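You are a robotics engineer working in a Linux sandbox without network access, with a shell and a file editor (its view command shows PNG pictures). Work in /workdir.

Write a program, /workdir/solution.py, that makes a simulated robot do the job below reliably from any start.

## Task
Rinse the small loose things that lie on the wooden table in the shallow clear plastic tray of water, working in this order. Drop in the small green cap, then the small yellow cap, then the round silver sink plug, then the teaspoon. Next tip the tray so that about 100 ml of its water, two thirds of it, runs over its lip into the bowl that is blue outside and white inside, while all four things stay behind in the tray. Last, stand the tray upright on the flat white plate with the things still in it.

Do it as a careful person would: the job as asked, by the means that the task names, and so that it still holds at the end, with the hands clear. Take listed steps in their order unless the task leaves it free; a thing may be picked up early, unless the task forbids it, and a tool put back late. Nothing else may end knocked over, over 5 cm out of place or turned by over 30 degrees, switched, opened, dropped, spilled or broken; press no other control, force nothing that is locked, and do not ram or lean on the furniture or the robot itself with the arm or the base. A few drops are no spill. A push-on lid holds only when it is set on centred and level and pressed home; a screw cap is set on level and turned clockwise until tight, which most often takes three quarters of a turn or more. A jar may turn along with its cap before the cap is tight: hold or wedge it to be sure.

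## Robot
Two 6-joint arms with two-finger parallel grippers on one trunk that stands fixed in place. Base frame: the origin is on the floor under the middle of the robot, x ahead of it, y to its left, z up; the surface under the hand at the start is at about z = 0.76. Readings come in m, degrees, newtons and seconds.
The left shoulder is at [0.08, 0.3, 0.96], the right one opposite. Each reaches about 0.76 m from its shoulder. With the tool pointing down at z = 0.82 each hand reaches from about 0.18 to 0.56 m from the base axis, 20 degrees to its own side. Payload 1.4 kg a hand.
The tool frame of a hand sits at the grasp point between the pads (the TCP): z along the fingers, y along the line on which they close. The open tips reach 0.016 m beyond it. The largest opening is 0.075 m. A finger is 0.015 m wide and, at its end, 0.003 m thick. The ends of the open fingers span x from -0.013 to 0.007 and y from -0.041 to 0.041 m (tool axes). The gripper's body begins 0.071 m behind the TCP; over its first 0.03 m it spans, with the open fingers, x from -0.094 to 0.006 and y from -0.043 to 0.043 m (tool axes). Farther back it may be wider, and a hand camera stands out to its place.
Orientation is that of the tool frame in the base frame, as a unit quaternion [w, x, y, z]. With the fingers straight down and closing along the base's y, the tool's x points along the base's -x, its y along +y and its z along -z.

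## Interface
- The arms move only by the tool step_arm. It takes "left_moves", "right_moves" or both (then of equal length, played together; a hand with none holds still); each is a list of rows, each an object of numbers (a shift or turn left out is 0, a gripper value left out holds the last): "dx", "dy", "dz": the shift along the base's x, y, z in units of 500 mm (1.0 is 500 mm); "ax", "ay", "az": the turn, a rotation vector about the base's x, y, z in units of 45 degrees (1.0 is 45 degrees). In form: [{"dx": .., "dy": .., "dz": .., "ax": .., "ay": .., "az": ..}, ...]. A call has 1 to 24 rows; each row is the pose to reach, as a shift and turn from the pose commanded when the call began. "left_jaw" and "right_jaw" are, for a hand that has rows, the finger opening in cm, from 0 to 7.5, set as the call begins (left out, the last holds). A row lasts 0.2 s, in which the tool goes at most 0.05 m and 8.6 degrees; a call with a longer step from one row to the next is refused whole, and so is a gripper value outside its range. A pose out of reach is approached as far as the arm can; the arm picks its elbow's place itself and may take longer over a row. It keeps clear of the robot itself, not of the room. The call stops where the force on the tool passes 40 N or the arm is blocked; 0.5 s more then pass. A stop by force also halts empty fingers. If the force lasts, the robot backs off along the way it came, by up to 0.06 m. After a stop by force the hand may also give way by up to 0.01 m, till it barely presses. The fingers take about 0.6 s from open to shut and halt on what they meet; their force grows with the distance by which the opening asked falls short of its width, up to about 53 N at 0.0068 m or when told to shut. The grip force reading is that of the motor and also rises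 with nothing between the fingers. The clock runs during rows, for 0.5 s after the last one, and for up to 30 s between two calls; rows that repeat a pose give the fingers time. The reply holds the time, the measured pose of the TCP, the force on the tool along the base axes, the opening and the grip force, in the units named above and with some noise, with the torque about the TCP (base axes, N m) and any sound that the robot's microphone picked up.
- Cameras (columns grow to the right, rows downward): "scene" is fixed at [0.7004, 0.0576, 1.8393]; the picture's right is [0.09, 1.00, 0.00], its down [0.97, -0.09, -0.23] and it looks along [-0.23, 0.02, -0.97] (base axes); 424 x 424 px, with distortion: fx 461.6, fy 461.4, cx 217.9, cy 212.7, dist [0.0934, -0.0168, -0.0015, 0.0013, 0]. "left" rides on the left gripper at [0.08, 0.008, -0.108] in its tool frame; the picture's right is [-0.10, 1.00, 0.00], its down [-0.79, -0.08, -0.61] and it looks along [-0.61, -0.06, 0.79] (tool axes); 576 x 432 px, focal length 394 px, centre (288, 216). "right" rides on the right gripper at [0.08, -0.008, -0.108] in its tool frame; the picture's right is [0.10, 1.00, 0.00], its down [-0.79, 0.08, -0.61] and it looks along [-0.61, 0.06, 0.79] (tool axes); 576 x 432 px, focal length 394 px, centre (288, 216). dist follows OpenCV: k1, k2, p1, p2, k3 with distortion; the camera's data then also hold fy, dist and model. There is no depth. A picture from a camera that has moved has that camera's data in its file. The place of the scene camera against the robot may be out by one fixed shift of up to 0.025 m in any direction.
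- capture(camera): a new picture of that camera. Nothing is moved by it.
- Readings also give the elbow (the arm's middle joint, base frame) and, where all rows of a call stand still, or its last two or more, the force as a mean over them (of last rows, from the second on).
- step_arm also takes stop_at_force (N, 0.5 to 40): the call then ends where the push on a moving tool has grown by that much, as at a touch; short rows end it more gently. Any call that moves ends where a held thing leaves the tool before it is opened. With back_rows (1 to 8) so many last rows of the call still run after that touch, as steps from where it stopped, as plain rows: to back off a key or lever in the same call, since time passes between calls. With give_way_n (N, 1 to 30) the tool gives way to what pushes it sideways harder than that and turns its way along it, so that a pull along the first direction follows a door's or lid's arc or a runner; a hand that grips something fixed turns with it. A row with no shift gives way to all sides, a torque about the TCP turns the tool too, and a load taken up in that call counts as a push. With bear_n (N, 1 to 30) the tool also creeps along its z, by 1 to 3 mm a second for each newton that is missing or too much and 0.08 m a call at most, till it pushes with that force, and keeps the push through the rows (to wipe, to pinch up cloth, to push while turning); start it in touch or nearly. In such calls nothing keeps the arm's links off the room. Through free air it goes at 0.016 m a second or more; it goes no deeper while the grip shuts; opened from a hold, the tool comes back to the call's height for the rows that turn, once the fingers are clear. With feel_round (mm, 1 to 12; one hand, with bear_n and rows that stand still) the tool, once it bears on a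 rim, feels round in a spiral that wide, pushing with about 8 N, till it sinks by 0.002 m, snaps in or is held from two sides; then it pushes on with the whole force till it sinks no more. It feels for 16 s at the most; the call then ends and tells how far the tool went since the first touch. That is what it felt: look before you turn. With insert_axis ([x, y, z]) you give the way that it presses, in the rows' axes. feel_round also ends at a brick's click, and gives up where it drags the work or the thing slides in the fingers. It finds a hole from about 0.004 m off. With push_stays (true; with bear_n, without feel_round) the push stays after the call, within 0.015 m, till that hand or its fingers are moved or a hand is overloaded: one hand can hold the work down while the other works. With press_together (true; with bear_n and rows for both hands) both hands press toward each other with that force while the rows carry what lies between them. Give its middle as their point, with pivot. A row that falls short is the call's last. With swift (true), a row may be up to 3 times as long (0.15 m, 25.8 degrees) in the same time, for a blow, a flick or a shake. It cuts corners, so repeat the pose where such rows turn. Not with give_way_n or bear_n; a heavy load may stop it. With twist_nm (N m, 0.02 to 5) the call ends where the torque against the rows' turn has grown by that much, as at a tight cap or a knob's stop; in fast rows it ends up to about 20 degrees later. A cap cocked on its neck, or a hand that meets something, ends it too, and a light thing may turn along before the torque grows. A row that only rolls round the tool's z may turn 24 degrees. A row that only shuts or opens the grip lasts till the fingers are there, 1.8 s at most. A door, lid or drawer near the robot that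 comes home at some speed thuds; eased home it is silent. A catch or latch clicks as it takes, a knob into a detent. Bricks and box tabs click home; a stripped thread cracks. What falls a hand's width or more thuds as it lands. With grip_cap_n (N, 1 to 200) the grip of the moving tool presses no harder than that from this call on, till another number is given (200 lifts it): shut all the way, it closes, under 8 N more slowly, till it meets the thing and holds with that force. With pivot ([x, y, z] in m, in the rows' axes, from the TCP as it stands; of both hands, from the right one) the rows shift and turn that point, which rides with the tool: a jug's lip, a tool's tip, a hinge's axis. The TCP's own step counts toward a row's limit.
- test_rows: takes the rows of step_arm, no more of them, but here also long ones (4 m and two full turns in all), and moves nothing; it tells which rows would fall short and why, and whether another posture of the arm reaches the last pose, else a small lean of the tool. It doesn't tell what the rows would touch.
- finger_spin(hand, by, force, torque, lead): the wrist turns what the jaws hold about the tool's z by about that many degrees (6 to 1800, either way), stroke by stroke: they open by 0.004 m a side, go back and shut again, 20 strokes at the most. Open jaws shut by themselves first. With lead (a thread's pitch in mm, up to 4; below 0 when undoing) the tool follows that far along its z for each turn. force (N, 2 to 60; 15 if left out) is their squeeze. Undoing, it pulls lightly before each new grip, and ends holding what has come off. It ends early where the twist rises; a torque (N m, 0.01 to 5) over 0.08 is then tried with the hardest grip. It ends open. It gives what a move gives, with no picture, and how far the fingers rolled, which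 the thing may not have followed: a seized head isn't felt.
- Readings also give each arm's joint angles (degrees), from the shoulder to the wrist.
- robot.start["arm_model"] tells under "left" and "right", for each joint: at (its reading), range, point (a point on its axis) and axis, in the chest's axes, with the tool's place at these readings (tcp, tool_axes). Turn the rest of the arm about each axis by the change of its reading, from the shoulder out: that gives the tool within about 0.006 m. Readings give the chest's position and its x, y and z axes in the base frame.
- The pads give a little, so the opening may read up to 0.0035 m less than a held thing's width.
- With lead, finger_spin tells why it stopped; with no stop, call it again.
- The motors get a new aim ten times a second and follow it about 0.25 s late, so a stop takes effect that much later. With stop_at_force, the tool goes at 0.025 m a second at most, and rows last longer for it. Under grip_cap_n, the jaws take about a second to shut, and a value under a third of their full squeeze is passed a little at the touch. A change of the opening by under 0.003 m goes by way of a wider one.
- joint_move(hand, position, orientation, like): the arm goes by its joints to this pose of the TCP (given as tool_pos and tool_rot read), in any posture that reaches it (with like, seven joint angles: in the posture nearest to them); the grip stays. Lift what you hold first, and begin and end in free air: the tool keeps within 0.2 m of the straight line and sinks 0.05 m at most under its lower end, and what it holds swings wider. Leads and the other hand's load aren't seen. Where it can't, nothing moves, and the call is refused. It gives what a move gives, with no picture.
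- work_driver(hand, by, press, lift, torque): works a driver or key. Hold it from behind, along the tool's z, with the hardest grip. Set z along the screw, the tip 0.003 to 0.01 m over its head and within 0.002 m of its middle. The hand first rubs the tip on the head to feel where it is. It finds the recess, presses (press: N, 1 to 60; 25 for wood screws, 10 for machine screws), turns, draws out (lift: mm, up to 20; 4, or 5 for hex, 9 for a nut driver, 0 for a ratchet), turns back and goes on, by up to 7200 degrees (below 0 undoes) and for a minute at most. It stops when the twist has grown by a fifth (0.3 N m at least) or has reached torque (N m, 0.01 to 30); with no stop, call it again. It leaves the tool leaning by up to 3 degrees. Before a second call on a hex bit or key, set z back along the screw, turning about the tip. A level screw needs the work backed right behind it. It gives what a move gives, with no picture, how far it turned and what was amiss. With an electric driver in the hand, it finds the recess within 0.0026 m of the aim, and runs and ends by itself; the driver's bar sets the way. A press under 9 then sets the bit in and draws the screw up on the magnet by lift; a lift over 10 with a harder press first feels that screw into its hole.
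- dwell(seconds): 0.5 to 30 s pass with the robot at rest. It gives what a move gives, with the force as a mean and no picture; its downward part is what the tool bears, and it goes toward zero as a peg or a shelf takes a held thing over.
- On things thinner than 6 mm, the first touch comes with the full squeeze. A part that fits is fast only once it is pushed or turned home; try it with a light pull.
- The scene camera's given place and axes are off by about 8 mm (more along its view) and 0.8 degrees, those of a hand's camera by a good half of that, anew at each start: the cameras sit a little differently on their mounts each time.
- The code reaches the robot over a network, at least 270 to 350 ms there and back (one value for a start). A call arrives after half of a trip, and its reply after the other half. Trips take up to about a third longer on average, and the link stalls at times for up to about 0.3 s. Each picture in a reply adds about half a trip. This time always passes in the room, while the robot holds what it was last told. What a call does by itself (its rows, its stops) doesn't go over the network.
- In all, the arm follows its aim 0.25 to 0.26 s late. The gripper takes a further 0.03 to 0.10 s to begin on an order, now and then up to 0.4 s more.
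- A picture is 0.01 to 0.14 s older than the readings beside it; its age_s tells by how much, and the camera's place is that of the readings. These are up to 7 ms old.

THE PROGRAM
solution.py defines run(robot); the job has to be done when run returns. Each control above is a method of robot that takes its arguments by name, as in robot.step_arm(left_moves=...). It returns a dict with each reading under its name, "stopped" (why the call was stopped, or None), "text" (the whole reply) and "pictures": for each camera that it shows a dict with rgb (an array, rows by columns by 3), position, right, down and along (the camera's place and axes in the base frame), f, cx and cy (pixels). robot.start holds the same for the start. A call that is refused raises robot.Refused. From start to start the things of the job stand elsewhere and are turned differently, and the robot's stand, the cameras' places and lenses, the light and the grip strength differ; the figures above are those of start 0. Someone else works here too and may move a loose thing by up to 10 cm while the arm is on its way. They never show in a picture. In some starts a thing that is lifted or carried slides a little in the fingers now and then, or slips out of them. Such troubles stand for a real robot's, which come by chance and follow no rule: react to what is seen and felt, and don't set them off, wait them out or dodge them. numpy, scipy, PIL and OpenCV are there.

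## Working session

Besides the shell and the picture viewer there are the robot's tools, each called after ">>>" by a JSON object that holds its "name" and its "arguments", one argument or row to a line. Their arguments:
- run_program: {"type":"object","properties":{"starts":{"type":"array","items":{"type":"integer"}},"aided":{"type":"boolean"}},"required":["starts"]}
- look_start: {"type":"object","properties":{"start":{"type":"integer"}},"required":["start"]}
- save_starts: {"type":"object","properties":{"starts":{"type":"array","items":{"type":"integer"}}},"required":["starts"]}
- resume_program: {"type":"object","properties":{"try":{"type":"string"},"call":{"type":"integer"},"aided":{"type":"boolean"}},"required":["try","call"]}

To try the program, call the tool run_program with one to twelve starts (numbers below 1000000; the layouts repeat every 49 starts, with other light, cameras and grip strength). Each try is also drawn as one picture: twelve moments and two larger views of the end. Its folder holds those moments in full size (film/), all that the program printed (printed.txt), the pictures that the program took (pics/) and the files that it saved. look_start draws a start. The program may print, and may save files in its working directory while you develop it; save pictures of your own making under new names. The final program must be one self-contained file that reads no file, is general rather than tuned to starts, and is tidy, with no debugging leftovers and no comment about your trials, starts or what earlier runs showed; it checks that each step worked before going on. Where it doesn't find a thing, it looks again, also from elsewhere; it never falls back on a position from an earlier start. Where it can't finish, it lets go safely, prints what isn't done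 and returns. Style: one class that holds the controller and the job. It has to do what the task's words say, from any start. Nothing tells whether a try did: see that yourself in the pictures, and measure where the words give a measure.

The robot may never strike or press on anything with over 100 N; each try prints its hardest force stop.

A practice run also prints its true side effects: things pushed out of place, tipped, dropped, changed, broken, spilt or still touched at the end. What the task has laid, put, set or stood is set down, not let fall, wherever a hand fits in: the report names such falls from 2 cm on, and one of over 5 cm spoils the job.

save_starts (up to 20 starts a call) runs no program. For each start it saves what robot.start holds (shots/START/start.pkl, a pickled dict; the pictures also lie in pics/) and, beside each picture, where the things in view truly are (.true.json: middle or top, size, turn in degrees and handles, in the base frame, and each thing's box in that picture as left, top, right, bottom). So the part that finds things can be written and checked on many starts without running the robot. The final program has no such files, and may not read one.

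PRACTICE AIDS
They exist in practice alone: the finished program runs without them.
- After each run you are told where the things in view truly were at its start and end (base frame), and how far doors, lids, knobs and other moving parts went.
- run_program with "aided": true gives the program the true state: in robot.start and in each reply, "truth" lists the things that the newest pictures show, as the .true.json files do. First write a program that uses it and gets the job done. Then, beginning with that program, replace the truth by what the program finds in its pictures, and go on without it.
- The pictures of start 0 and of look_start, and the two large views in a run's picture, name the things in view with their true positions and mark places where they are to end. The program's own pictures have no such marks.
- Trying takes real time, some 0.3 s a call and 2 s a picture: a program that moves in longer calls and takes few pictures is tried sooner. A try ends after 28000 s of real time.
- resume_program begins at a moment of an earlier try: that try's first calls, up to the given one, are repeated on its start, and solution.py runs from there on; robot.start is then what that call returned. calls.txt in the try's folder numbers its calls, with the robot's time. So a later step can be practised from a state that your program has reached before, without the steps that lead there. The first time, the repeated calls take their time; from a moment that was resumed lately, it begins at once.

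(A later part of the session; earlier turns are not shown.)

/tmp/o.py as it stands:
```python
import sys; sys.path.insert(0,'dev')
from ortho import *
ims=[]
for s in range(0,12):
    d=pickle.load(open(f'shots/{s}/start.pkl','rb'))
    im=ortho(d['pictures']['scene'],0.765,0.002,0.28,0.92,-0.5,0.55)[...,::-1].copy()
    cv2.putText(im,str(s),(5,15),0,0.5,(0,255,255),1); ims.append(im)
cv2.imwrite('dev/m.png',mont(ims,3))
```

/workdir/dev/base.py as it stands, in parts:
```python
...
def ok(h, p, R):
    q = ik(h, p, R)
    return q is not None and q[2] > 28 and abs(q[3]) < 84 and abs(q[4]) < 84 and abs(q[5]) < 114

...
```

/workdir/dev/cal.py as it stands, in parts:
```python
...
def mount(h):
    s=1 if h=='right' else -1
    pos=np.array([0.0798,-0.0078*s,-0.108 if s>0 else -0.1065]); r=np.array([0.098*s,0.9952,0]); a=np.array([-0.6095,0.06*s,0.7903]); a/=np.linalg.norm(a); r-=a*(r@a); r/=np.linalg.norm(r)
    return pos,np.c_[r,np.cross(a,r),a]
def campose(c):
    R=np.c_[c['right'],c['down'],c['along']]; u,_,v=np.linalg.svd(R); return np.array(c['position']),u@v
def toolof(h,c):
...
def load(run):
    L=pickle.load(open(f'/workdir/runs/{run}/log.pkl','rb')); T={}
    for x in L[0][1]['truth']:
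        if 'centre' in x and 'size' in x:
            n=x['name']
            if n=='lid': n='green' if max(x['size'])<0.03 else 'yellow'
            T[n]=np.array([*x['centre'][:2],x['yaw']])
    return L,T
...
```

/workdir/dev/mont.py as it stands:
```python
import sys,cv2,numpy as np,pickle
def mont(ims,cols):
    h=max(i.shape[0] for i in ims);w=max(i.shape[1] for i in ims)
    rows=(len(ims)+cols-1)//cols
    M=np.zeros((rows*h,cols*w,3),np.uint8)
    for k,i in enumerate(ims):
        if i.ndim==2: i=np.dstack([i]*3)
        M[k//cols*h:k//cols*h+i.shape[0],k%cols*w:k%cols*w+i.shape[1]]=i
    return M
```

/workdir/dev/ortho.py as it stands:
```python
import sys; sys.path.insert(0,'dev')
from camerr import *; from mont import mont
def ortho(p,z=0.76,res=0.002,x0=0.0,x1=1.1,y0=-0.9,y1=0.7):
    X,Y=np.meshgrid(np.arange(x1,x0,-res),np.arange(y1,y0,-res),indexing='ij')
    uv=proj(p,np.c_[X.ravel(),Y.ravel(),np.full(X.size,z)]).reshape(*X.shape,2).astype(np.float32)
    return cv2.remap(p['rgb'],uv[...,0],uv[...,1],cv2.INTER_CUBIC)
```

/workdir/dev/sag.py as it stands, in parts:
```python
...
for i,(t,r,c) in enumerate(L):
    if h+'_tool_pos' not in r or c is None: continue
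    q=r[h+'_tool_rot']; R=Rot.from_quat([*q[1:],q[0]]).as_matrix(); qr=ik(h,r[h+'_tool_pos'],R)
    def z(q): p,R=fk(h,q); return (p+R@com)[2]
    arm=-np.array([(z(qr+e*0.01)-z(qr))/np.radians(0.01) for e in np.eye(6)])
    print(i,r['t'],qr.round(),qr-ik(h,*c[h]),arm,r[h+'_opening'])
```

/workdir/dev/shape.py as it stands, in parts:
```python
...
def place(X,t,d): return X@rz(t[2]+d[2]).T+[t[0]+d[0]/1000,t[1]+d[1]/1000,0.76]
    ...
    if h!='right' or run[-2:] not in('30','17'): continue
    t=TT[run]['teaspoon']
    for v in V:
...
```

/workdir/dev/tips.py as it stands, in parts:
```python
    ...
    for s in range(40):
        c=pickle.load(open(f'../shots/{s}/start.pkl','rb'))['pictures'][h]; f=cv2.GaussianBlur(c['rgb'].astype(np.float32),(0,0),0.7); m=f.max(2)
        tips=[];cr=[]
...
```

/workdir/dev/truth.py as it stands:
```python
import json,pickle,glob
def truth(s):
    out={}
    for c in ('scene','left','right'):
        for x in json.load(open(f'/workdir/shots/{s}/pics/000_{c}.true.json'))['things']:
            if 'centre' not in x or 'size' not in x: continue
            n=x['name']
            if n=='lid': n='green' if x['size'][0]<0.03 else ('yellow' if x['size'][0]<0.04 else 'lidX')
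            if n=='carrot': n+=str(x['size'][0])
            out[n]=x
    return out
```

```bash
mkdir -p /workdir/src && cd /workdir/src && cat > a_head.py <<'E'
"""Rinse four small things in the tray, pour two thirds of its water into the bowl, stand it on the plate.

One Kalman filter holds the places of the things together with the errors of the arms and cameras,
and is fed with the outlines that the cameras see. Grasps and paths are chosen by trying many
poses against a model of the arm. Poses are 4 x 4 matrices; units are metres and degrees.
"""
from itertools import product
from types import SimpleNamespace

import cv2
import numpy as np
from scipy.spatial.transform import Rotation


def frame(position=(0, 0, 0), rotation=(0, 0, 0)):
    """Poses from positions and rotation vectors."""
    position, rotation = np.broadcast_arrays(position, rotation)
    pose = np.tile(np.eye(4), position.shape[:-1] + (1, 1))
    matrices = Rotation.from_rotvec(np.radians(rotation.reshape(-1, 3))).as_matrix()
    pose[..., :3, :3] = matrices.reshape(position.shape + (3,))
    pose[..., :3, 3] = position
    return pose


def shift(x=0.0, y=0.0, z=0.0):
    return frame(position=np.stack(np.broadcast_arrays(x, y, z), -1))


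def turn(x=0.0, y=0.0, z=0.0):
    return frame(rotation=np.stack(np.broadcast_arrays(x, y, z), -1))


def rotation_of(pose):
    vectors = Rotation.from_matrix(pose[..., :3, :3].reshape(-1, 3, 3)).as_rotvec()
    return np.degrees(vectors).reshape(pose.shape[:-2] + (3,))


def yaw_of(pose):
    return np.degrees(np.arctan2(pose[..., 1, 0], pose[..., 0, 0]))


def tilt_of(pose):
    return np.degrees(np.arccos(np.clip(pose[..., 2, 2], -1, 1)))


def moved(pose, points):
    return points @ np.swapaxes(pose[..., :3, :3], -1, -2) + pose[..., None, :3, 3]


def grid(*axes):
    """Every combination of the values, as one array for each axis."""
    return np.array(list(product(*axes)), float).T


def rounded(half_x, half_y, radius, z):
    """Points round a level rectangle with round corners."""
    angle = np.radians(np.arange(2.5, 360, 5))
    c, s = np.cos(angle), np.sin(angle)
    return np.c_[(half_x - radius) * np.sign(c) + radius * c, (half_y - radius) * np.sign(s) + radius * s, 0 * c + z]


def ring(radius, z):
    return rounded(radius, radius, radius, z)


def sample(image, pixels):
    pixels = pixels.astype(np.float32)
    return cv2.remap(image, pixels[..., 0], pixels[..., 1], cv2.INTER_LINEAR)


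inv, norm = np.linalg.inv, np.linalg.norm

TABLE = 0.76
GREEN, YELLOW, PLUG, SPOON = SMALL_THINGS = 'green cap', 'yellow cap', 'plug', 'teaspoon'
TRAY, BOWL, PLATE, FINGERS = 'tray', 'bowl', 'plate', 'fingers'
THINGS = YELLOW, GREEN, PLUG, BOWL, PLATE, TRAY, SPOON

# Convex parts whose outlines show in a picture, measured from the middle of each thing's foot.
SHAPE = {
    GREEN: [np.r_[ring(0.0127, 0), ring(0.0127, 0.0085), ring(0.0117, 0.0105)]],
    YELLOW: [np.r_[ring(0.0154, 0), ring(0.0154, 0.0107), ring(0.0144, 0.0127)]],
    PLUG: [np.r_[ring(0.0336, 0.0035), ring(0.0336, 0.0045)]],
    SPOON: [np.r_[grid([-0.07], [-0.0045, 0.0045], [0.003]).T, grid([-0.055], [-0.005, 0.005], [0.001]).T,
                  grid([0.026], [-0.002, 0.002], [0.0105, 0.0125]).T],
            moved(shift(0.0485, 0, 0.009) @ turn(y=9), np.r_[ring(0.0145, 0), ring(0.008, -0.0065)] * [1.48, 1, 1])],
    TRAY: [np.r_[rounded(0.081, 0.045, 0.027, 0.06), rounded(0.072, 0.0315, 0.016, 0.0035)]],
    BOWL: [ring(0.0737, 0.0676)],
    PLATE: [ring(0.1, 0.019)],
}
# The mix of red, green and blue in which each thing is brighter than what lies round it.
COLOUR = {
    GREEN: (-1.0, 1.0, 0.0), YELLOW: (-0.3, 1.0, -0.7), PLUG: (-1.0, 0.45, 0.4), SPOON: (-1.0, 0.45, 0.4),
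    TRAY: (-0.7, 0.1, 0.9), BOWL: (0.0, 1.0, 0.0), PLATE: (-0.3, 0.5, 0.5), FINGERS: (-0.6, -0.4, 0.0),
}

SIDE = {'left': 1, 'right': -1}
SHOULDER = {hand: shift(0.06, 0.3 * side, 0.96) for hand, side in SIDE.items()}
UPPER_ARM, FOREARM, FOREARM_BEND, WRIST = 0.264, 0.25224, 13.76, 0.074
JOINT_LOW, JOINT_HIGH = np.array([[-75, -25, 27, -84, -84, -114], [75, 110, 150, 84, 84, 114]])
# A hand's pose is that of its fingertips, which lie here in the tool frame.
TIPS = shift(0.002, 0, 0.012)
WRIST_TO_TIPS = shift(0.044, 0, 0.1662) @ TIPS
# Sections of a finger from its tip up: z, farthest x, nearest x, thickness.
FINGER = np.array([[0.004, -0.007, 0.003, 0.0025], [-0.012, -0.016, 0.005, 0.0055], [-0.032, -0.031, 0.005, 0.009],
                   [-0.052, -0.052, 0.005, 0.018], [-0.078, -0.092, 0.005, 0.027]])
OPEN = 0.075

# Usual size of the errors that the filter estimates.
SCENE_ERROR = [0.015, 0.015, 0.018, 0.6, 0.6, 0.6]
ARM_ERRORS = {
    'base': [0.009, 0.006, 0.006, 0.3, 0.7, 0.0], 'joints': [0.7, 0.7, 1.0, 3.0, 2.5, 3.0],
    'bend': [0.0, 0.6, 0.3, 0.3, 0.7, 0.5], 'play': [0.08, 0.1, 0.1, 0.2, 0.25, 0.35],
    'mount': [0.004, 0.004, 0.004, 0.5, 0.5, 0.6],
}
NEWLY_FOUND = [0.02, 0.02, 0, 0, 0, 6]
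NUDGED = [0.003, 0.003, 0, 0, 0, 2]


def forward(hand, joints):
    """Pose of the fingertips at these joint angles."""
    q = np.moveaxis(joints, -1, 0)
    slopes = np.radians([q[1], q[1] + q[2] - FOREARM_BEND, q[1] + q[2] + q[3]])
    out, up = (np.tensordot([UPPER_ARM, FOREARM, WRIST], f(slopes), 1) for f in (np.sin, np.cos))
    wrist = SHOULDER[hand] @ turn(z=q[0]) @ shift(0.02 + out, 0, up) @ turn(y=q[1] + q[2] + q[3])
    return wrist @ turn(x=q[4]) @ turn(z=q[5]) @ WRIST_TO_TIPS


def inverse(hand, pose):
    """Joint angles for a pose of the fingertips; a pose too far away gives a straight elbow."""
    wrist = inv(SHOULDER[hand]) @ pose @ inv(WRIST_TO_TIPS)
    x, y, z = np.moveaxis(wrist[..., :3, 3], -1, 0)
    swing = np.arctan2(y, x)
    m = turn(z=-np.degrees(swing)) @ wrist
    pitch = np.arctan2(m[..., 0, 2], m[..., 2, 2]) % (2 * np.pi)
    out, up = np.hypot(x, y) - 0.02 - WRIST * np.sin(pitch), z - WRIST * np.cos(pitch)
    elbow = np.arccos(np.clip((out ** 2 + up ** 2 - UPPER_ARM ** 2 - FOREARM ** 2) / (2 * UPPER_ARM * FOREARM), -1, 1))
    lift = np.arctan2(out, up) - np.arctan2(FOREARM * np.sin(elbow), UPPER_ARM + FOREARM * np.cos(elbow))
    elbow = elbow + np.radians(FOREARM_BEND)
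    lean, roll = np.arcsin(np.clip(-m[..., 1, 2], -1, 1)), np.arctan2(m[..., 1, 0], m[..., 1, 1])
    return np.degrees(np.stack([swing, lift, elbow, pitch - lift - elbow, lean, roll], -1))


def finger(side, opening, sections):
    return np.array([[x, side * (opening / 2 + y), z] for z, far, near, thickness in sections
                     for x, y in ((far, 0), (far, thickness / 2), (near, thickness), (near, 0))])


class Rinser:
    """Controller and job."""

    def __init__(self, robot):
        self.robot = robot
        self.reading = robot.start
        self.command = {hand: self.read_pose(hand) for hand in SIDE}
        self.mount = {hand: inv(self.read_pose(hand)) @ self.given_camera(robot.start['pictures'][hand])
                      for hand in SIDE}
        self.place = {}
        self.holder = {}
        self.in_tray = []
        errors = {'scene': SCENE_ERROR, **{name: NEWLY_FOUND for name in THINGS},
                  **{(hand, part): size for hand in SIDE for part, size in ARM_ERRORS.items()}}
        self.slot = {key: np.arange(6 * i, 6 * i + 6) for i, key in enumerate(errors)}
        self.state = np.zeros(6 * len(errors))
        self.spread = np.diag(np.concatenate(list(errors.values())) ** 2)

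E
cat > b_see.py <<'E'
    # ------------------------------------------------------------------ what is where

    def read_pose(self, hand):
        w, *xyz = self.reading[hand + '_tool_rot']
        rotation = np.degrees(Rotation.from_quat([*xyz, w]).as_rotvec())
        return frame(self.reading[hand + '_tool_pos'], rotation) @ TIPS

    def opening(self, hand):
        return self.reading[hand + '_opening']

    def error(self, key, state):
        values = state[..., self.slot[key]]
        return frame(values[..., :3], values[..., 3:])

    def joint_error(self, hand, joints, state):
        fixed, play, bend = (state[..., self.slot[hand, part]] for part in ('joints', 'play', 'bend'))
        return fixed + play + bend * np.sin(np.radians(joints))

    def base_error(self, hand, state):
        return SHOULDER[hand] @ self.error((hand, 'base'), state) @ inv(SHOULDER[hand])

    def hand_pose(self, hand, state=None):
        """Where the fingertips truly are."""
        state = self.state if state is None else state
        joints = inverse(hand, self.read_pose(hand))
        return self.base_error(hand, state) @ forward(hand, joints + self.joint_error(hand, joints, state))

    def joints_for(self, hand, pose):
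        """The joint readings at which the fingertips truly have this pose."""
        joints = inverse(hand, inv(self.base_error(hand, self.state)) @ pose)
        return joints - self.joint_error(hand, joints, self.state)

    def pose(self, name, state=None):
        state = self.state if state is None else state
        pose = self.place[name] @ self.error(name, state)
        return self.hand_pose(self.holder[name], state) @ pose if name in self.holder else pose

    def forget(self, key, size):
        slot = self.slot[key]
        self.state[slot] = self.spread[slot] = self.spread[:, slot] = 0
        self.doubt(key, size)

    def doubt(self, key, size):
        self.spread[self.slot[key], self.slot[key]] += np.square(size)

    def put(self, name, pose, size, hand=None):
        """Note that a thing is now at about this pose, lying free or in a hand."""
        self.holder.pop(name, None)
        self.place[name] = inv(self.hand_pose(hand)) @ pose if hand else pose
        if hand:
            self.holder[name] = hand
        self.forget(name, size)

    # ------------------------------------------------------------------ seeing

    @staticmethod
    def given_camera(picture):
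        axes = Rotation.from_matrix(np.c_[picture['right'], picture['down'], picture['along']])
        return frame(picture['position'], np.degrees(axes.as_rotvec()))

    def camera_pose(self, view, state):
        if view.camera == 'scene':
            return view.given @ self.error('scene', state)
        return self.hand_pose(view.camera, state) @ self.mount[view.camera] @ self.error((view.camera, 'mount'), state)

    def pixels(self, view, points, state=None):
        seen = moved(inv(self.camera_pose(view, self.state if state is None else state)), points)
        x, y = np.moveaxis(seen[..., :2] / np.maximum(seen[..., 2:], 0.01), -1, 0)
        k1, k2, p1, p2, k3 = view.distortion
        r2 = np.minimum(x * x + y * y, 1)
        gain = 1 + r2 * (k1 + r2 * (k2 + r2 * k3)) + 2 * (p1 * y + p2 * x)
        return np.stack([x * gain + p2 * r2, y * gain + p1 * r2], -1) * view.focal + view.centre

    def capture(self, camera):
        """A new picture, with a mask of what the arms leave free."""
        picture = self.robot.capture(camera=camera)['pictures'][camera]
        view = SimpleNamespace(
            camera=camera, given=self.given_camera(picture), distortion=picture.get('dist', np.zeros(5)),
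            focal=np.array([picture['f'], picture.get('fy', picture['f'])]),
            centre=np.array([picture['cx'], picture['cy']]) - 0.5,
            rgb=cv2.GaussianBlur(np.asarray(picture['rgb'], np.float32), (0, 0), 0.7))
        view.free = np.pad(np.ones(np.subtract(view.rgb.shape[:2], 6), np.float32), 3)
        eye = inv(self.camera_pose(view, self.state))
        for hand in SIDE:
            tips = self.hand_pose(hand)
            if hand == camera:
                self.forget((hand, 'play'), ARM_ERRORS['play'])
                parts = [finger(side, self.opening(hand), FINGER) for side in (1, -1)]
                for part in parts + [grid([-0.096, -0.02], [-0.07, 0.07], [-0.075]).T]:
                    hull = cv2.convexHull(self.pixels(view, moved(tips, part)).astype(np.int32))
                    cv2.fillConvexPoly(view.free, hull, 0)
                    cv2.polylines(view.free, [hull], True, 0, 8)
                continue
            centres, radii = self.arm_balls(hand, tips, self.opening(hand))
            for pixel, depth, radius in zip(self.pixels(view, centres), moved(eye, centres)[:, 2], radii):
                if depth > 0.08:
                    size = int((radius + 0.008) * view.focal[0] / depth)
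                    cv2.circle(view.free, (int(pixel[0]), int(pixel[1])), size, 0, -1)
        return view

    def outline(self, view, pose, parts):
        """Points of a thing that lie on its outline in this view, and the outline's outward normals."""
        points, normals = [], []
        for part in parts:
            pixels = self.pixels(view, moved(pose, part))
            corners = cv2.convexHull(pixels.astype(np.float32), returnPoints=False)[:, 0]
            corners = np.r_[corners, corners[0]]
            sides = np.diff(pixels[corners], axis=0)
            run = np.r_[0, np.cumsum(norm(sides, axis=1))]
            at = np.arange(0.5, run[-1], max(1.5, run[-1] / 80))
            points.append(np.stack([np.interp(at, run, values) for values in part[corners].T], -1))
            along = sides[np.searchsorted(run, at) - 1]
            normals.append(along[:, ::-1] * [1, -1] / norm(along, axis=1)[:, None])
        return np.concatenate(points), np.concatenate(normals)

    def track(self, view, name):
        """Match a thing's outline near where it is expected and learn from it. True if it was there."""
        if name == FINGERS:
            parts = [finger(side, self.opening(view.camera), FINGER[:2]) for side in (1, -1)]
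        else:
            parts = SHAPE[name]

        def pose(state):
            return self.hand_pose(view.camera, state) if name == FINGERS else self.pose(name, state)

        def predict(points, state):
            states = state + 1e-4 * np.eye(len(state) + 1, len(state), -1)
            pixels = self.pixels(view, moved(pose(states), points), states)
            return pixels[0], np.moveaxis(pixels[1:] - pixels[0], 0, -1) / 1e-4

        def edge(pixels, step):
            return sample(bright, pixels - step) - sample(bright, pixels + step)

        bright = view.rgb @ np.float32(COLOUR[name])
        free = np.ones_like(bright) if name == FINGERS else view.free
        if moved(inv(self.camera_pose(view, self.state)) @ pose(self.state), np.concatenate(parts))[:, 2].min() < 0.03:
            return False
        points, normals = self.outline(view, pose(self.state), parts)
        pixels, slopes = predict(points, self.state)
        if sample(free, pixels[None]).mean() < 0.35:
            return False

        # Slide the whole outline over the patch of the picture in which it may lie.
        patch = slopes.mean(0) @ self.spread @ slopes.mean(0).T + np.eye(2)
        reach = np.minimum(np.ceil(2.5 * np.sqrt(np.diag(patch))), 70)
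        slides = 1.5 * grid(*(np.arange(-r, r + 1) for r in reach)).T
        strength = np.clip(edge(pixels + slides[:, None], 1.5 * normals) / 25, -0.5, 1)
        shown = sample(free, pixels + slides[:, None])
        scores = (strength * shown).sum(1) / np.maximum(shown.sum(1), 0.5 * len(points))
        scores -= 0.01 * (slides @ inv(patch) * slides).sum(1)
        if scores.max() < 0.3:
            return False

        # Then pull each point to the edge next to it, in ever narrower bands.
        state, slide = self.state, slides[scores.argmax()]
        for band in (5, 3, 2, 2):
            steps = np.arange(-band, band + 0.1, 0.125)
            across = (pixels + slide)[:, None] + normals[:, None] * steps[:, None]
            strength = edge(across, normals[:, None])
            best = strength.argmax(1)
            shown = sample(free, across).min(1) > 0.99
            found = shown & (strength.max(1) > 8) & (abs(steps[best]) < band)
            if found.sum() < max(0.45 * shown.sum(), 0.25 * len(points)):
                return False
            gaps, directions = steps[best][found], normals[found]
            rows = np.einsum('ni,nij->nj', directions, slopes[found])
            surprise = gaps + directions @ slide + rows @ (state - self.state)
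            noise = np.diag(0.5 + band / 4 + 8 * (gaps / band) ** 2) + 0.12 + 0.08 * directions @ directions.T
            weights = inv(rows @ self.spread @ rows.T + noise)
            pull = rows.T @ weights @ surprise
            state, slide = self.state + self.spread @ pull, np.zeros(2)
            points, normals = self.outline(view, pose(state), parts)
            pixels, slopes = predict(points, state)
        if pull @ self.spread @ pull > 25:
            return False
        self.state = state
        self.spread = self.spread - self.spread @ rows.T @ weights @ rows @ self.spread
        self.spread = (self.spread + self.spread.T) / 2
        return True

    def search(self, view, name):
        """Best match for a thing anywhere on the table: its pose and a score of up to one."""
        step, corner = 0.002, np.array([0.26, -0.54])
        everything = np.concatenate(SHAPE[name])
        height = everything[abs(everything[:, 1]).argmax(), 2]
        cells = np.moveaxis(np.mgrid[:340, :570], 0, -1) * step + corner
        pixels = self.pixels(view, np.insert(cells, 2, TABLE + height, -1))
        plan, free = sample(view.rgb, pixels), sample(view.free, pixels)
        slope = np.stack(np.gradient(plan @ np.float32(COLOUR[name])), -1)
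        slope *= (free / np.sqrt((slope ** 2).sum(-1) + 25))[..., None]
        best = 0.0, None
        for yaw in {TRAY: range(0, 180, 4), SPOON: range(0, 360, 4)}.get(name, [0]):
            stencil = np.zeros((111, 111), np.uint8)
            for part in SHAPE[name]:
                spots = (moved(turn(z=yaw), part)[:, 1::-1] / step + 55) * 16
                cv2.fillConvexPoly(stencil, cv2.convexHull(spots.astype(np.int32)), 1, shift=4)
            rim = np.stack(np.gradient(cv2.GaussianBlur(stencil.astype(np.float32), (0, 0), 0.6)), -1)
            rim /= norm(rim, axis=-1).sum()
            scores = sum(cv2.filter2D(slope[..., i], -1, rim[..., i]) for i in range(2))
            scores /= np.maximum(cv2.filter2D(free, -1, norm(rim, axis=-1)), 0.7)
            cell = np.unravel_index(scores.argmax(), scores.shape)
            if scores[cell] > best[0]:
                best = scores[cell], shift(*cells[cell], TABLE) @ turn(z=yaw)
            self.dbg = np.maximum(self.dbg, scores) if yaw else scores
        return best

    @staticmethod
    def arm_balls(hand, pose, opening):
        """Balls that together fill the hand, its camera and the forearm: centres and radii."""
        balls = []
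        for z in (0.003, -0.003, -0.01, -0.018, -0.027, -0.038, -0.052, -0.07):
            far, near, thickness = (np.interp(-z, -FINGER[:, 0], column) for column in FINGER.T[1:])
            r = thickness / 2
            balls += [(x, side * (opening / 2 + r), z, r) for x in np.linspace(far + r, near - r, 3) for side in (1, -1)]
        balls += [(x, y, -0.095, 0.018) for x in (-0.08, -0.046, -0.012) for y in (-0.04, -0.013, 0.013, 0.04)]
        balls += [(-0.046, 0, z, 0.038) for z in (-0.135, -0.16, -0.19)]
        balls += [(x, 0, -0.134, 0.01) for x in (0.01, 0.03, 0.05, 0.07)] + [(0.087, 0.008 * SIDE[hand], -0.134, 0.02)]
        balls = np.array(balls)
        q = np.moveaxis(inverse(hand, pose), -1, 0)
        elbow = SHOULDER[hand] @ turn(z=q[0]) @ shift(0.02) @ turn(y=q[1]) @ shift(z=UPPER_ARM) @ turn(y=q[2])
        forearm = moved(elbow, grid([-0.06], [0], np.linspace(0.03, 0.245, 6)).T)
        return np.concatenate([moved(pose, balls[:, :3]), forearm], -2), np.r_[balls[:, 3], [0.04] * 6]

E
cd ../dev; cat > off.py <<'E'
import sys,pickle,glob,json,time; sys.path.insert(0,'/workdir/dev')
import numpy as np
from mont import mont
from truth import truth
exec(''.join(open(f).read() for f in sorted(glob.glob('/workdir/src/[a-z]_*.py'))))
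np.set_printoptions(linewidth=200,suppress=True,precision=2)
TN={GREEN:'green',YELLOW:'yellow',PLUG:'plug',SPOON:'teaspoon',TRAY:'food box',BOWL:'cereal bowl',PLATE:'side plate'}
class Still:
    def __init__(s,start): s.start=s.now=start
    def capture(s,camera): return s.now
def draw(r,view,names,ok={}):
    im=view.rgb[...,::-1].astype(np.uint8).copy(); im[view.free<0.5]=im[view.free<0.5]//2+np.uint8([60,0,0])
    for n in names:
        if n==FINGERS: pose=r.hand_pose(view.camera); parts=[finger(s,r.opening(view.camera),FINGER[:2]) for s in(1,-1)]
        else: pose=r.pose(n); parts=SHAPE[n]
        for u in r.pixels(view,moved(pose,r.outline(view,pose,parts)[0]))[::2]:
            if abs(u).max()<2000: cv2.circle(im,(int(round(u[0])),int(round(u[1]))),0,(0,255,0) if ok.get(n) else (255,0,255),-1)
    return im
E
cat > t_search.py <<'E'
from off import *
S={n:[] for n in THINGS}
for s in range(40):
    d=pickle.load(open(f'../shots/{s}/start.pkl','rb')); T=truth(s); r=Rinser(Still(d)); v=r.capture('scene'); o='%2d'%s; t0=time.time()
    for n in THINGS:
        sc,p=r.search(v,n); c=np.array(T[TN[n]]['centre'][:2])
        if n==YELLOW: e0=p[:2,3]-c
        cells=np.moveaxis(np.mgrid[:r.dbg.shape[0],:r.dbg.shape[1]],0,-1)*0.002+[0.26,-0.54]; dd=norm(cells-c-e0,axis=-1)
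        e=norm(p[:2,3]-c-e0)*1000; dy=(yaw_of(p)-T[TN[n]]['yaw']+90)%(180 if n==TRAY else 360)-90 if n in(TRAY,SPOON) else 0
        vis=sample(v.free,r.pixels(v,moved(shift(*(c+e0),TABLE),SHAPE[n][0]))[None]).mean()
        o+=' |%s %.2f %.2f %2d%s%s'%(n[:3],r.dbg[dd<0.012].max(),r.dbg[dd>0.03].max(),e,' %d'%dy if dy else '',('!!' if e>9 or abs(dy)>6 else '')+('v%.1f'%vis if vis<0.8 else ''))
    print(o)
print(time.time()-t0)
E
python3 t_search.py
```

```text
 0 |yel 0.86 0.54  0 |gre 0.93 0.68  2 |plu 0.76 0.47  7 |bow 0.72 0.54  1v0.7 |pla 0.88 0.30  2 |tra 0.83 0.45  0 -2 |tea 0.69 0.51  5 0
 1 |yel 0.85 0.59  0 |gre 0.93 0.65  2 |plu 0.81 0.52  2 |bow 0.74 0.39  8 |pla 0.94 0.28  6 |tra 0.86 0.54  5 -1 |tea 0.78 0.45  2 2
 2 |yel 0.91 0.63  0 |gre 0.95 0.65  1 |plu 0.83 0.47  3 |bow 0.91 0.43  5 |pla 0.92 0.32  1 |tra 0.65 0.43  5 -2 |tea 0.82 0.49  2 -1
 3 |yel 0.82 0.55  0 |gre 0.88 0.61  0 |plu 0.54 0.49  5v0.6 |bow 0.67 0.36  3v0.6 |pla 0.94 0.30  4 |tra 0.71 0.50  3 1 |tea 0.55 0.44  2 -2
 4 |yel 0.88 0.63  0 |gre 0.87 0.65  0 |plu 0.82 0.47  4 |bow 0.75 0.49  6v0.7 |pla 0.94 0.33  4 |tra 0.80 0.49  2 -1 |tea 0.74 0.49  3 0
 5 |yel 0.88 0.62  0 |gre 0.93 0.60  0 |plu 0.42 0.47 395!!v0.5 |bow 0.89 0.40  2 |pla 0.93 0.30  4 |tra 0.78 0.52  2 1 |tea 0.72 0.45  1 1
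 6 |yel 0.89 0.58  0 |gre 0.93 0.70  0 |plu 0.80 0.58  2 |bow 0.95 0.41  1v0.7 |pla 0.94 0.31  2 |tra 0.86 0.47  1 -1 |tea 0.43 0.52 373 9!!
 7 |yel 0.85 0.59  0 |gre 0.91 0.56  2 |plu 0.69 0.57  1 |bow 0.85 0.45  8v0.8 |pla 0.95 0.36  8 |tra 0.79 0.53  2 2 |tea 0.49 0.45  3 1
 8 |yel 0.86 0.59  0 |gre 0.93 0.57  0 |plu 0.53 0.41  3 |bow 0.93 0.37  5 |pla 0.94 0.33  4 |tra 0.63 0.44  2 -2 |tea 0.66 0.41  1
 9 |yel 0.86 0.61  0 |gre 0.93 0.71  4 |plu 0.80 0.47  5 |bow 0.73 0.36  7 |pla 0.86 0.32  8 |tra 0.76 0.45  5 2 |tea 0.75 0.48  6 1
10 |yel 0.84 0.66  0 |gre 0.93 0.67  0 |plu 0.81 0.58  4 |bow 0.74 0.47  6v0.8 |pla 0.96 0.39  6 |tra 0.78 0.63  5 1 |tea 0.80 0.62  5 0
11 |yel 0.90 0.64  0 |gre 0.94 0.64  4 |plu 0.83 0.51  3 |bow 0.68 0.42  9!!v0.7 |pla 0.94 0.38 10!! |tra 0.60 0.48  6 1 |tea 0.80 0.54  3 3
12 |yel 0.86 0.56  0 |gre 0.84 0.67  2 |plu 0.77 0.50  5 |bow 0.61 0.39  4v0.6 |pla 0.76 0.27  4 |tra 0.78 0.49  2 1 |tea 0.62 0.45  5 3
13 |yel 0.89 0.65  0 |gre 0.93 0.71  2 |plu 0.72 0.50  1 |bow 0.90 0.40  7v0.7 |pla 0.96 0.31  7 |tra 0.82 0.52  3 -1 |tea 0.63 0.46  6
14 |yel 0.90 0.62  0 |gre 0.94 0.71  2 |plu 0.83 0.53  2 |bow 0.93 0.44  8 |pla 0.89 0.37 10!! |tra 0.82 0.46  4 1 |tea 0.77 0.52  2 -2
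15 |yel 0.90 0.62  0 |gre 0.94 0.62  2 |plu 0.86 0.54  2 |bow 0.91 0.39  5 |pla 0.94 0.40  7 |tra 0.83 0.51  1 -2 |tea 0.63 0.47  1 1
16 |yel 0.86 0.62  0 |gre 0.91 0.75  0 |plu 0.77 0.56  5 |bow 0.83 0.41  3v0.7 |pla 0.90 0.34  2 |tra 0.82 0.50  2 -2 |tea 0.64 0.46  4
17 |yel 0.85 0.59  0 |gre 0.93 0.73  2 |plu 0.81 0.38  3 |bow 0.94 0.45  7v0.7 |pla 0.95 0.41  6 |tra 0.81 0.47  5 -2 |tea 0.72 0.46  2
18 |yel 0.91 0.73  0 |gre 0.94 0.65  3 |plu 0.89 0.43  3 |bow 0.61 0.57 13!! |pla 0.71 0.33 15!! |tra 0.54 0.55 393 -38!! |tea 0.79 0.53  3 0
19 |yel 0.86 0.62  0 |gre 0.93 0.69  4 |plu 0.76 0.49  5 |bow 0.70 0.43 11!!v0.8 |pla 0.57 0.38 14!! |tra 0.74 0.53  4 -2 |tea 0.61 0.45  5
20 |yel 0.86 0.58  0 |gre 0.92 0.72  2 |plu 0.40 0.45 434!!v0.2 |bow 0.86 0.40  5v0.8 |pla 0.96 0.35  4 |tra 0.68 0.54  1 |tea 0.57 0.48  1 3
21 |yel 0.89 0.64  0 |gre 0.94 0.74  2 |plu 0.87 0.48  3 |bow 0.94 0.46  5 |pla 0.95 0.38  4 |tra 0.86 0.53  5 -2 |tea 0.74 0.47  3 -2
22 |yel 0.87 0.62  0 |gre 0.94 0.73  1 |plu 0.80 0.55  3 |bow 0.92 0.47  2v0.8 |pla 0.85 0.32  4 |tra 0.86 0.64  3 1 |tea 0.71 0.59  3 2
23 |yel 0.87 0.60  0 |gre 0.90 0.62  0 |plu 0.79 0.58  3 |bow 0.82 0.48  4v0.7 |pla 0.94 0.34  5 |tra 0.82 0.44  2 |tea 0.59 0.46  3 -2
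24 |yel 0.92 0.70  0 |gre 0.96 0.72  2 |plu 0.91 0.48  9!! |bow 0.95 0.50  5 |pla 0.95 0.35  8 |tra 0.80 0.44  1 |tea 0.85 0.65  6 1
25 |yel 0.89 0.63  0 |gre 0.94 0.77  2 |plu 0.84 0.57  2 |bow 0.81 0.47  7 |pla 0.93 0.40  4 |tra 0.85 0.52  3 -1 |tea 0.66 0.45  1 1
26 |yel 0.92 0.71  0 |gre 0.96 0.59  0 |plu 0.86 0.61  3 |bow 0.92 0.46  4 |pla 0.97 0.37  3 |tra 0.84 0.68  2 |tea 0.72 0.53  2 -1
27 |yel 0.86 0.62  0 |gre 0.91 0.60  0 |plu 0.62 0.68 634!!v0.7 |bow 0.76 0.41  1v0.6 |pla 0.96 0.37  0 |tra 0.76 0.53  2 1 |tea 0.63 0.56  6 0
28 |yel 0.87 0.60  0 |gre 0.93 0.69  4 |plu 0.71 0.53  5 |bow 0.91 0.46 10!! |pla 0.94 0.33 10!! |tra 0.80 0.48  3 -1 |tea 0.69 0.50  5 0
29 |yel 0.91 0.69  0 |gre 0.95 0.63  4 |plu 0.84 0.53  2 |bow 0.62 0.41 15!! |pla 0.89 0.36 14!! |tra 0.67 0.47  9 -1!! |tea 0.76 0.50  5 -2
30 |yel 0.86 0.61  0 |gre 0.91 0.72  2 |plu 0.75 0.56  3v0.8 |bow 0.77 0.44  8v0.7 |pla 0.94 0.31  8 |tra 0.80 0.53  3 2 |tea 0.71 0.48  1 2
31 |yel 0.88 0.58  0 |gre 0.92 0.59  2 |plu 0.59 0.52  3 |bow 0.90 0.43  9!!v0.7 |pla 0.94 0.33  8 |tra 0.81 0.62  3 1 |tea 0.72 0.46  4 2
32 |yel 0.83 0.56  0 |gre 0.84 0.64  2 |plu 0.75 0.56  8 |bow 0.80 0.46  3v0.7 |pla 0.91 0.35  2 |tra 0.73 0.49  0 0 |tea 0.62 0.46  5 -1
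33 |yel 0.91 0.65  0 |gre 0.95 0.72  2 |plu 0.88 0.51  1 |bow 0.96 0.59  8v0.7 |pla 0.90 0.44  8 |tra 0.87 0.46  5 |tea 0.82 0.54  4 0
34 |yel 0.93 0.71  0 |gre 0.96 0.67  2 |plu 0.75 0.44  1 |bow 0.87 0.43  5v0.7 |pla 0.97 0.46  5 |tra 0.90 0.59  0 -2 |tea 0.67 0.49  4 0
35 |yel 0.85 0.54  0 |gre 0.87 0.74  2 |plu 0.78 0.42  7 |bow 0.38 0.48 84!!v0.6 |pla 0.92 0.35  6 |tra 0.44 0.55 39 2!! |tea 0.68 0.48  4 -6
36 |yel 0.91 0.66  0 |gre 0.93 0.68  2 |plu 0.88 0.48  2 |bow 0.82 0.51  9!! |pla 0.90 0.32 13!! |tra 0.42 0.56 290 -79!! |tea 0.79 0.52  4 2
37 |yel 0.86 0.61  0 |gre 0.93 0.60  0 |plu 0.70 0.47  4 |bow 0.78 0.35  6v0.6 |pla 0.95 0.35  6 |tra 0.74 0.60  3 -1 |tea 0.70 0.48  2 2
38 |yel 0.89 0.71  0 |gre 0.94 0.75  4 |plu 0.85 0.48  5 |bow 0.80 0.40 14!! |pla 0.77 0.35 10!! |tra 0.84 0.57  8 -2 |tea 0.76 0.50  3
39 |yel 0.90 0.65  0 |gre 0.93 0.73  2 |plu 0.84 0.58  3 |bow 0.94 0.45  5 |pla 0.94 0.30  4 |tra 0.86 0.54  4 1 |tea 0.67 0.53  1 -2
6.988546371459961
```

```bash
cd /workdir; sed -i 's/for s in range(0,12)/for s in (6,7,18,35,36,27,19,11,8)/' /tmp/o.py; python3 /tmp/o.py
```

```text
(no output)
```

View /workdir/dev/m.png

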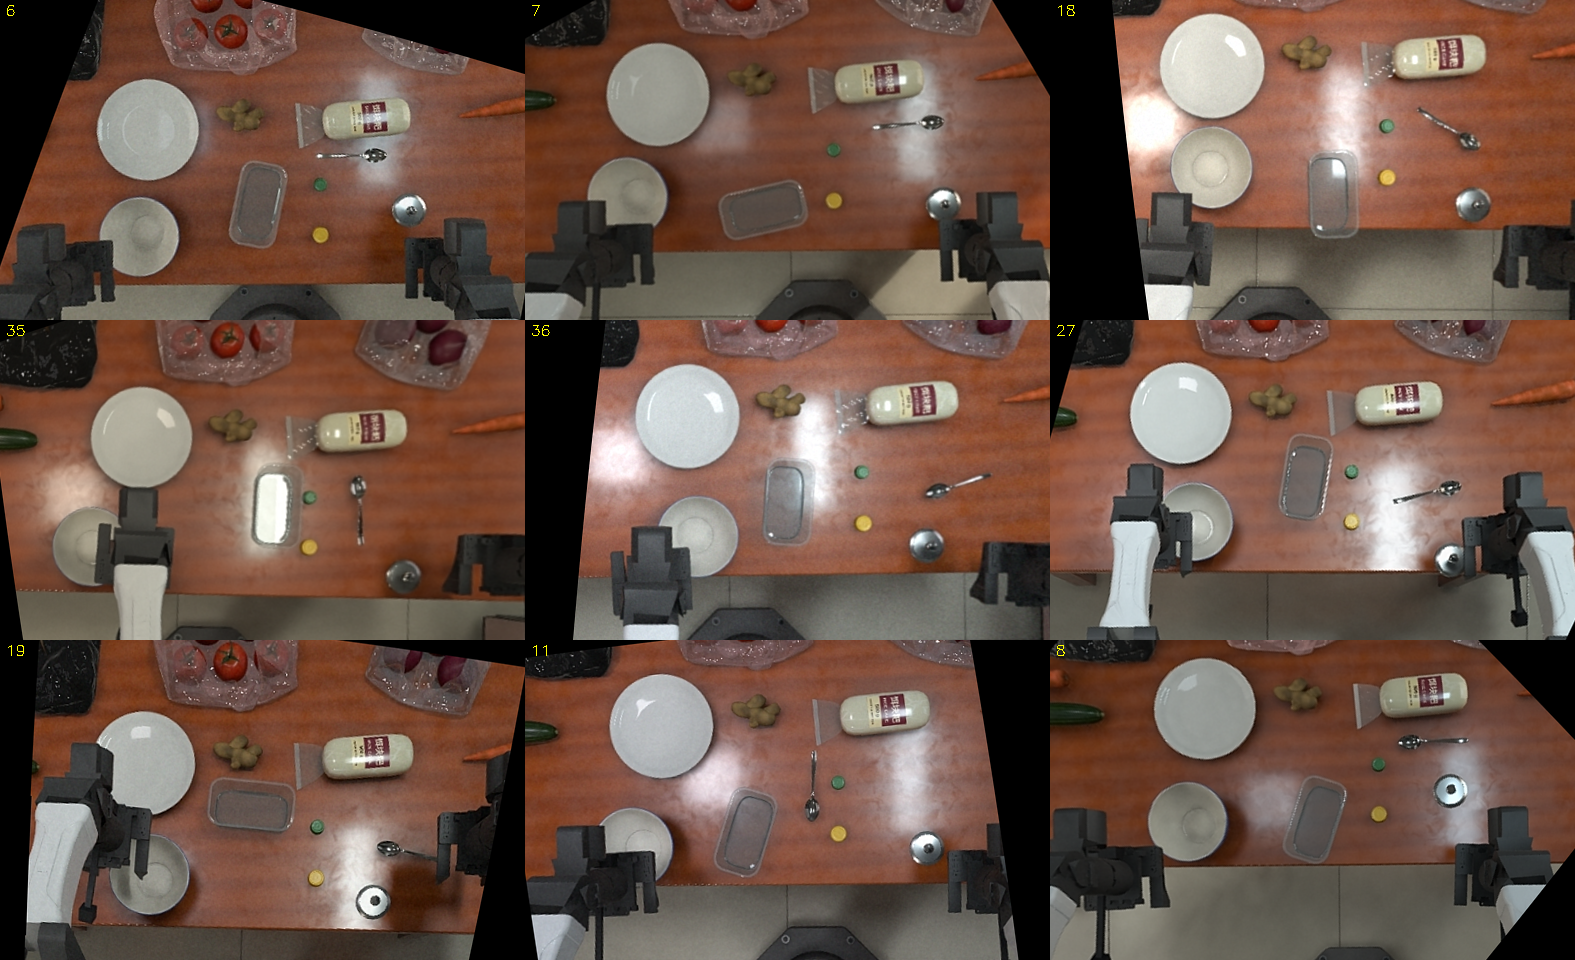

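```bash
cd /workdir/src && python3 - <<'E'
s=open('b_see.py').read()
a=s.index('    def search('); b=s.index('    @staticmethod\n    def arm_balls')
s=s[:a]+'''    def search(self, view, name):
        """Best match for a thing anywhere on the table: a score of up to one, and its pose."""
        step, corner, rim = 0.002, np.array([0.16, -0.64]), 58
        everything = np.concatenate(SHAPE[name])
        cells = np.moveaxis(np.mgrid[:430, :670], 0, -1) * step + corner
        pixels = self.pixels(view, np.insert(cells, 2, TABLE + everything[abs(everything[:, 1]).argmax(), 2], -1))
        plan, free = sample(view.rgb, pixels), sample(view.free, pixels)
        red, green, blue = np.moveaxis(plan, -1, 0)
        wood = (red > 1.35 * green) & (green > 0.9 * blue) & (red > 60)
        fitting = {GREEN: (green > 1.15 * red) & (green > 1.05 * blue),
                   YELLOW: (blue < 0.7 * green) & (green > 0.62 * red) & (red > green),
                   }.get(name, plan.min(2) > 0.55 * plan.max(2)).astype(np.float32)
        grain = cv2.blur(abs(green - cv2.blur(green, (5, 5))), (3, 3))
        bare = (wood | (red > np.median(red[wood]) if wood.any() else False) & (blue > 0.88 * green)) & (grain < 5)

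        directions = np.stack([f(np.arange(24) * np.pi / 12) for f in (np.cos, np.sin)], -1).astype(np.float32)
        edges = np.zeros((24,) + free.shape, np.float32)
        for mix in COLOUR[name]:
            slope = np.stack(np.gradient(plan @ np.float32(mix)))
            size = norm(slope, axis=0) + 1e-3
            match = np.maximum(8 * np.tensordot(-directions, slope / size, 1) - 7, 0)
            edges = np.maximum(edges, match * np.clip(size / 4 - 0.3, 0, 1) * free)
        slack = np.ones((2, 2) if name in (GREEN, YELLOW) else (3, 3))
        edges = [cv2.blur(cv2.dilate(layer, slack), (2, 2), anchor=(0, 0)) for layer in edges]

        def mean_at(layers, spots):
            rows, columns = np.subtract(free.shape, 2 * rim)
            spots = np.round(spots / step).astype(int) + rim
            return sum(layer[i:i + rows, j:j + columns] for layer, (i, j) in zip(layers, spots)) / len(spots)

        points, normals = self.outline(SHAPE[name], lambda part: part[:, :2] / step, 40)
        best = 0.0, None
        for yaw in {TRAY: range(0, 180, 4), SPOON: range(0, 360, 4)}.get(name, [0]):
            flat = turn(z=yaw)[:2, :2].T
            spots, out = points[:, :2] @ flat, normals @ flat
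            few, few_out = spots[::3], out[::3]
            scores = mean_at([edges[k] for k in (out @ directions.T).argmax(1)], spots)
            shown = np.maximum(mean_at(repeat(free), few), 0.6)
            inside = mean_at(repeat(fitting * free), few - few_out * (0.002 if name == SPOON else 0.008))
            outside = mean_at(repeat(bare * free), few + few_out * 0.011)
            scores *= np.minimum(0.3 + inside / shown, 1) * np.minimum(0.4 + outside / shown, 1) / shown
            cell = np.unravel_index(scores.argmax(), scores.shape)
            if scores[cell] > best[0]:
                best = scores[cell], shift(*(cells[cell] + rim * step), TABLE) @ turn(z=yaw)
            self.dbg = np.maximum(self.dbg, scores) if yaw else scores
        return best

'''+s[b:]
a=s.index('    def outline('); b=s.index('    def track(')
s=s[:a]+'''    @staticmethod
    def outline(parts, project, count=80):
        """Points of a thing that lie on its outline in a projection, and the outline's outward normals."""
        points, normals = [], []
        for part in parts:
            pixels = project(part)
            corners = cv2.convexHull(pixels.astype(np.float32), returnPoints=False)[:, 0]
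            corners = np.r_[corners, corners[0]]
            sides = np.diff(pixels[corners], axis=0)
            run = np.r_[0, np.cumsum(norm(sides, axis=1))]
            at = np.arange(0.5, run[-1], max(1.5, run[-1] / count))
            points.append(np.stack([np.interp(at, run, values) for values in part[corners].T], -1))
            along = sides[np.searchsorted(run, at) - 1]
            normals.append(along[:, ::-1] * [1, -1] / norm(along, axis=1)[:, None])
        return np.concatenate(points), np.concatenate(normals)

'''+s[b:]
s=s.replace('''        def predict(points, state):
            states = state + 1e-4 * np.eye(len(state) + 1, len(state), -1)
            pixels = self.pixels(view, moved(pose(states), points), states)
            return pixels[0], np.moveaxis(pixels[1:] - pixels[0], 0, -1) / 1e-4
''','''        def predict(state):
            points, normals = self.outline(parts, lambda part: self.pixels(view, moved(pose(state), part), state))
            states = state + 1e-4 * np.eye(len(state) + 1, len(state), -1)
            pixels = self.pixels(view, moved(pose(states), points), states)
            return pixels[0], normals, np.moveaxis(pixels[1:] - pixels[0], 0, -1) / 1e-4
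''')
s=s.replace('''            return sample(bright, pixels - step) - sample(bright, pixels + step)

        bright = view.rgb @ np.float32(COLOUR[name])
        free = np.ones_like(bright) if name == FINGERS else view.free
''','''            change = sample(view.rgb, pixels - step) - sample(view.rgb, pixels + step)
            return (change @ np.transpose(COLOUR[name])).max(-1)

        free = np.ones_like(view.free) if name == FINGERS else view.free
''')
s=s.replace('''        points, normals = self.outline(view, pose(self.state), parts)
        pixels, slopes = predict(points, self.state)
''','''        pixels, normals, slopes = predict(self.state)
''').replace('''            points, normals = self.outline(view, pose(state), parts)
            pixels, slopes = predict(points, state)
''','''            pixels, normals, slopes = predict(state)
''').replace('len(points)','len(pixels)')
open('b_see.py','w').write(s)
s=open('a_head.py').read()
a=s.index('# The mix of'); b=s.index('SIDE =')
s=s[:a]+'''# Mixes of red, green and blue in which a thing is brighter than the wood, or than glare on the wood.
METAL, DARKER = (-1.0, 0.5, 0.5), (0.0, 0.0, -0.6)
COLOUR = {
    GREEN: [(-1.0, 1.0, 0.0)], YELLOW: [(-0.3, 1.0, -0.7)], PLUG: [METAL, DARKER], SPOON: [METAL, DARKER],
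    TRAY: [(-0.7, 0.1, 0.9), DARKER], BOWL: [(0.0, 1.0, 0.0)], PLATE: [(-0.3, 0.5, 0.5), DARKER],
    FINGERS: [(-0.6, -0.4, 0.0)],
}

'''+s[b:]
s=s.replace('import product','import product, repeat')
open('a_head.py','w').write(s)
E
cd ../dev; sed -i 's/+\[0.26,-0.54\]/+[0.16+.116,-0.64+.116]/; s/dd<0.012/dd<0.018/; s/e>9/e>17/; s/dd>0.03/dd>0.04/' t_search.py; python3 - <<'E'
s=open('t_search.py').read()
s=s.replace("        o+=' |","        S[n].append((round(float(r.dbg[dd<0.018].max()),2),round(float(r.dbg[dd>0.04].max()),2),s,round(float(vis),1),(cells[np.unravel_index((r.dbg*(dd>0.04)).argmax(),dd.shape)]-e0-T['green']['centre'][:2]).round(2).tolist()))\n        if e>17 or abs(dy)>6: o+=' |").replace('    print(o)','    if len(o)>2: print(o)')
s+='''
for n in THINGS: print(n,'LOW',[(a,c,d) for a,b,c,d,e in sorted(S[n])[:7]],'\\n    FALSE',[(b,c,e) for a,b,c,d,e in sorted(S[n],key=lambda x:-x[1])[:6]])
'''
open('t_search.py','w').write(s)
E
python3 t_search.py
```

```text
 1 |tea 0.62 0.63 270 182!!
19 |pla 0.87 0.71 18!!
20 |plu 0.43 0.62 303!!v0.2 |tea 0.79 0.83 297 -85!!
30 |tea 0.86 0.88 130 238!!
35 |tra 0.67 0.68 493 -2!!
2.4556527137756348
yellow cap LOW [(0.97, 19, 1.0), (0.97, 17, 1.0), (0.97, 36, 1.0), (0.98, 20, 1.0), (0.98, 8, 1.0), (0.98, 35, 1.0), (0.98, 7, 1.0)] 
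    FALSE [(0.56, 18, [0.16, 0.19]), (0.53, 29, [0.15, 0.2]), (0.52, 34, [0.15, 0.19]), (0.52, 39, [0.15, 0.19]), (0.51, 11, [0.15, 0.2]), (0.51, 36, [0.15, 0.2])]
green cap LOW [(0.96, 35, 1.0), (0.97, 36, 1.0), (0.97, 22, 1.0), (0.97, 1, 1.0), (0.97, 16, 1.0), (0.97, 3, 1.0), (0.97, 34, 1.0)] 
    FALSE [(0.52, 2, [0.1, 0.57]), (0.51, 32, [0.1, 0.56]), (0.5, 27, [0.11, 0.57]), (0.5, 29, [0.12, 0.58]), (0.5, 33, [0.11, 0.57]), (0.5, 39, [0.11, 0.57])]
plug LOW [(0.43, 20, 0.2), (0.59, 5, 0.5), (0.74, 31, 0.8), (0.78, 27, 0.7), (0.92, 28, 1.0), (0.94, 7, 0.9), (0.94, 8, 1.0)] 
    FALSE [(0.8, 6, [0.24, 0.48]), (0.78, 27, [-0.02, 0.41]), (0.74, 16, [0.32, 0.1]), (0.73, 36, [0.15, -0.16]), (0.71, 4, [0.14, -0.15]), (0.69, 15, [0.24, 0.49])]
bowl LOW [(0.68, 35, 0.6), (0.8, 11, 0.7), (0.81, 1, 1.0), (0.81, 0, 0.7), (0.82, 3, 0.6), (0.82, 9, 0.8), (0.85, 12, 0.6)] 
    FALSE [(0.78, 18, [-0.01, 0.49]), (0.72, 36, [0.0, 0.5]), (0.64, 4, [0.02, 0.5]), (0.63, 33, [-0.25, 0.31]), (0.6, 23, [0.09, 0.35]), (0.6, 32, [0.08, 0.34])]
plate LOW [(0.87, 19, 1.0), (0.95, 22, 1.0), (0.96, 9, 1.0), (0.96, 12, 1.0), (0.96, 33, 1.0), (0.97, 14, 1.0), (0.98, 38, 1.0)] 
    FALSE [(0.71, 19, [0.35, 0.23]), (0.68, 6, [0.34, 0.23]), (0.68, 10, [-0.1, 0.41]), (0.63, 16, [0.32, -0.23]), (0.63, 26, [-0.14, 0.3]), (0.63, 29, [0.27, 0.21])]
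tray LOW [(0.67, 35, 1.0), (0.85, 2, 1.0), (0.87, 36, 1.0), (0.87, 9, 0.9), (0.88, 18, 1.0), (0.88, 20, 1.0), (0.9, 8, 1.0)] 
    FALSE [(0.86, 26, [0.11, -0.09]), (0.85, 34, [0.24, 0.49]), (0.83, 31, [-0.16, -0.19]), (0.82, 19, [0.12, -0.09]), (0.82, 39, [0.25, 0.51]), (0.81, 5, [0.24, 0.5])]
teaspoon LOW [(0.62, 1, 1.0), (0.75, 3, 1.0), (0.79, 20, 1.0), (0.83, 32, 1.0), (0.83, 23, 1.0), (0.84, 6, 1.0), (0.86, 39, 1.0)] 
    FALSE [(0.9, 21, [-0.2, -0.17]), (0.9, 33, [-0.2, -0.14]), (0.88, 30, [-0.2, -0.16]), (0.87, 13, [-0.2, 0.48]), (0.86, 38, [-0.19, 0.45]), (0.83, 14, [-0.2, -0.14])]
```

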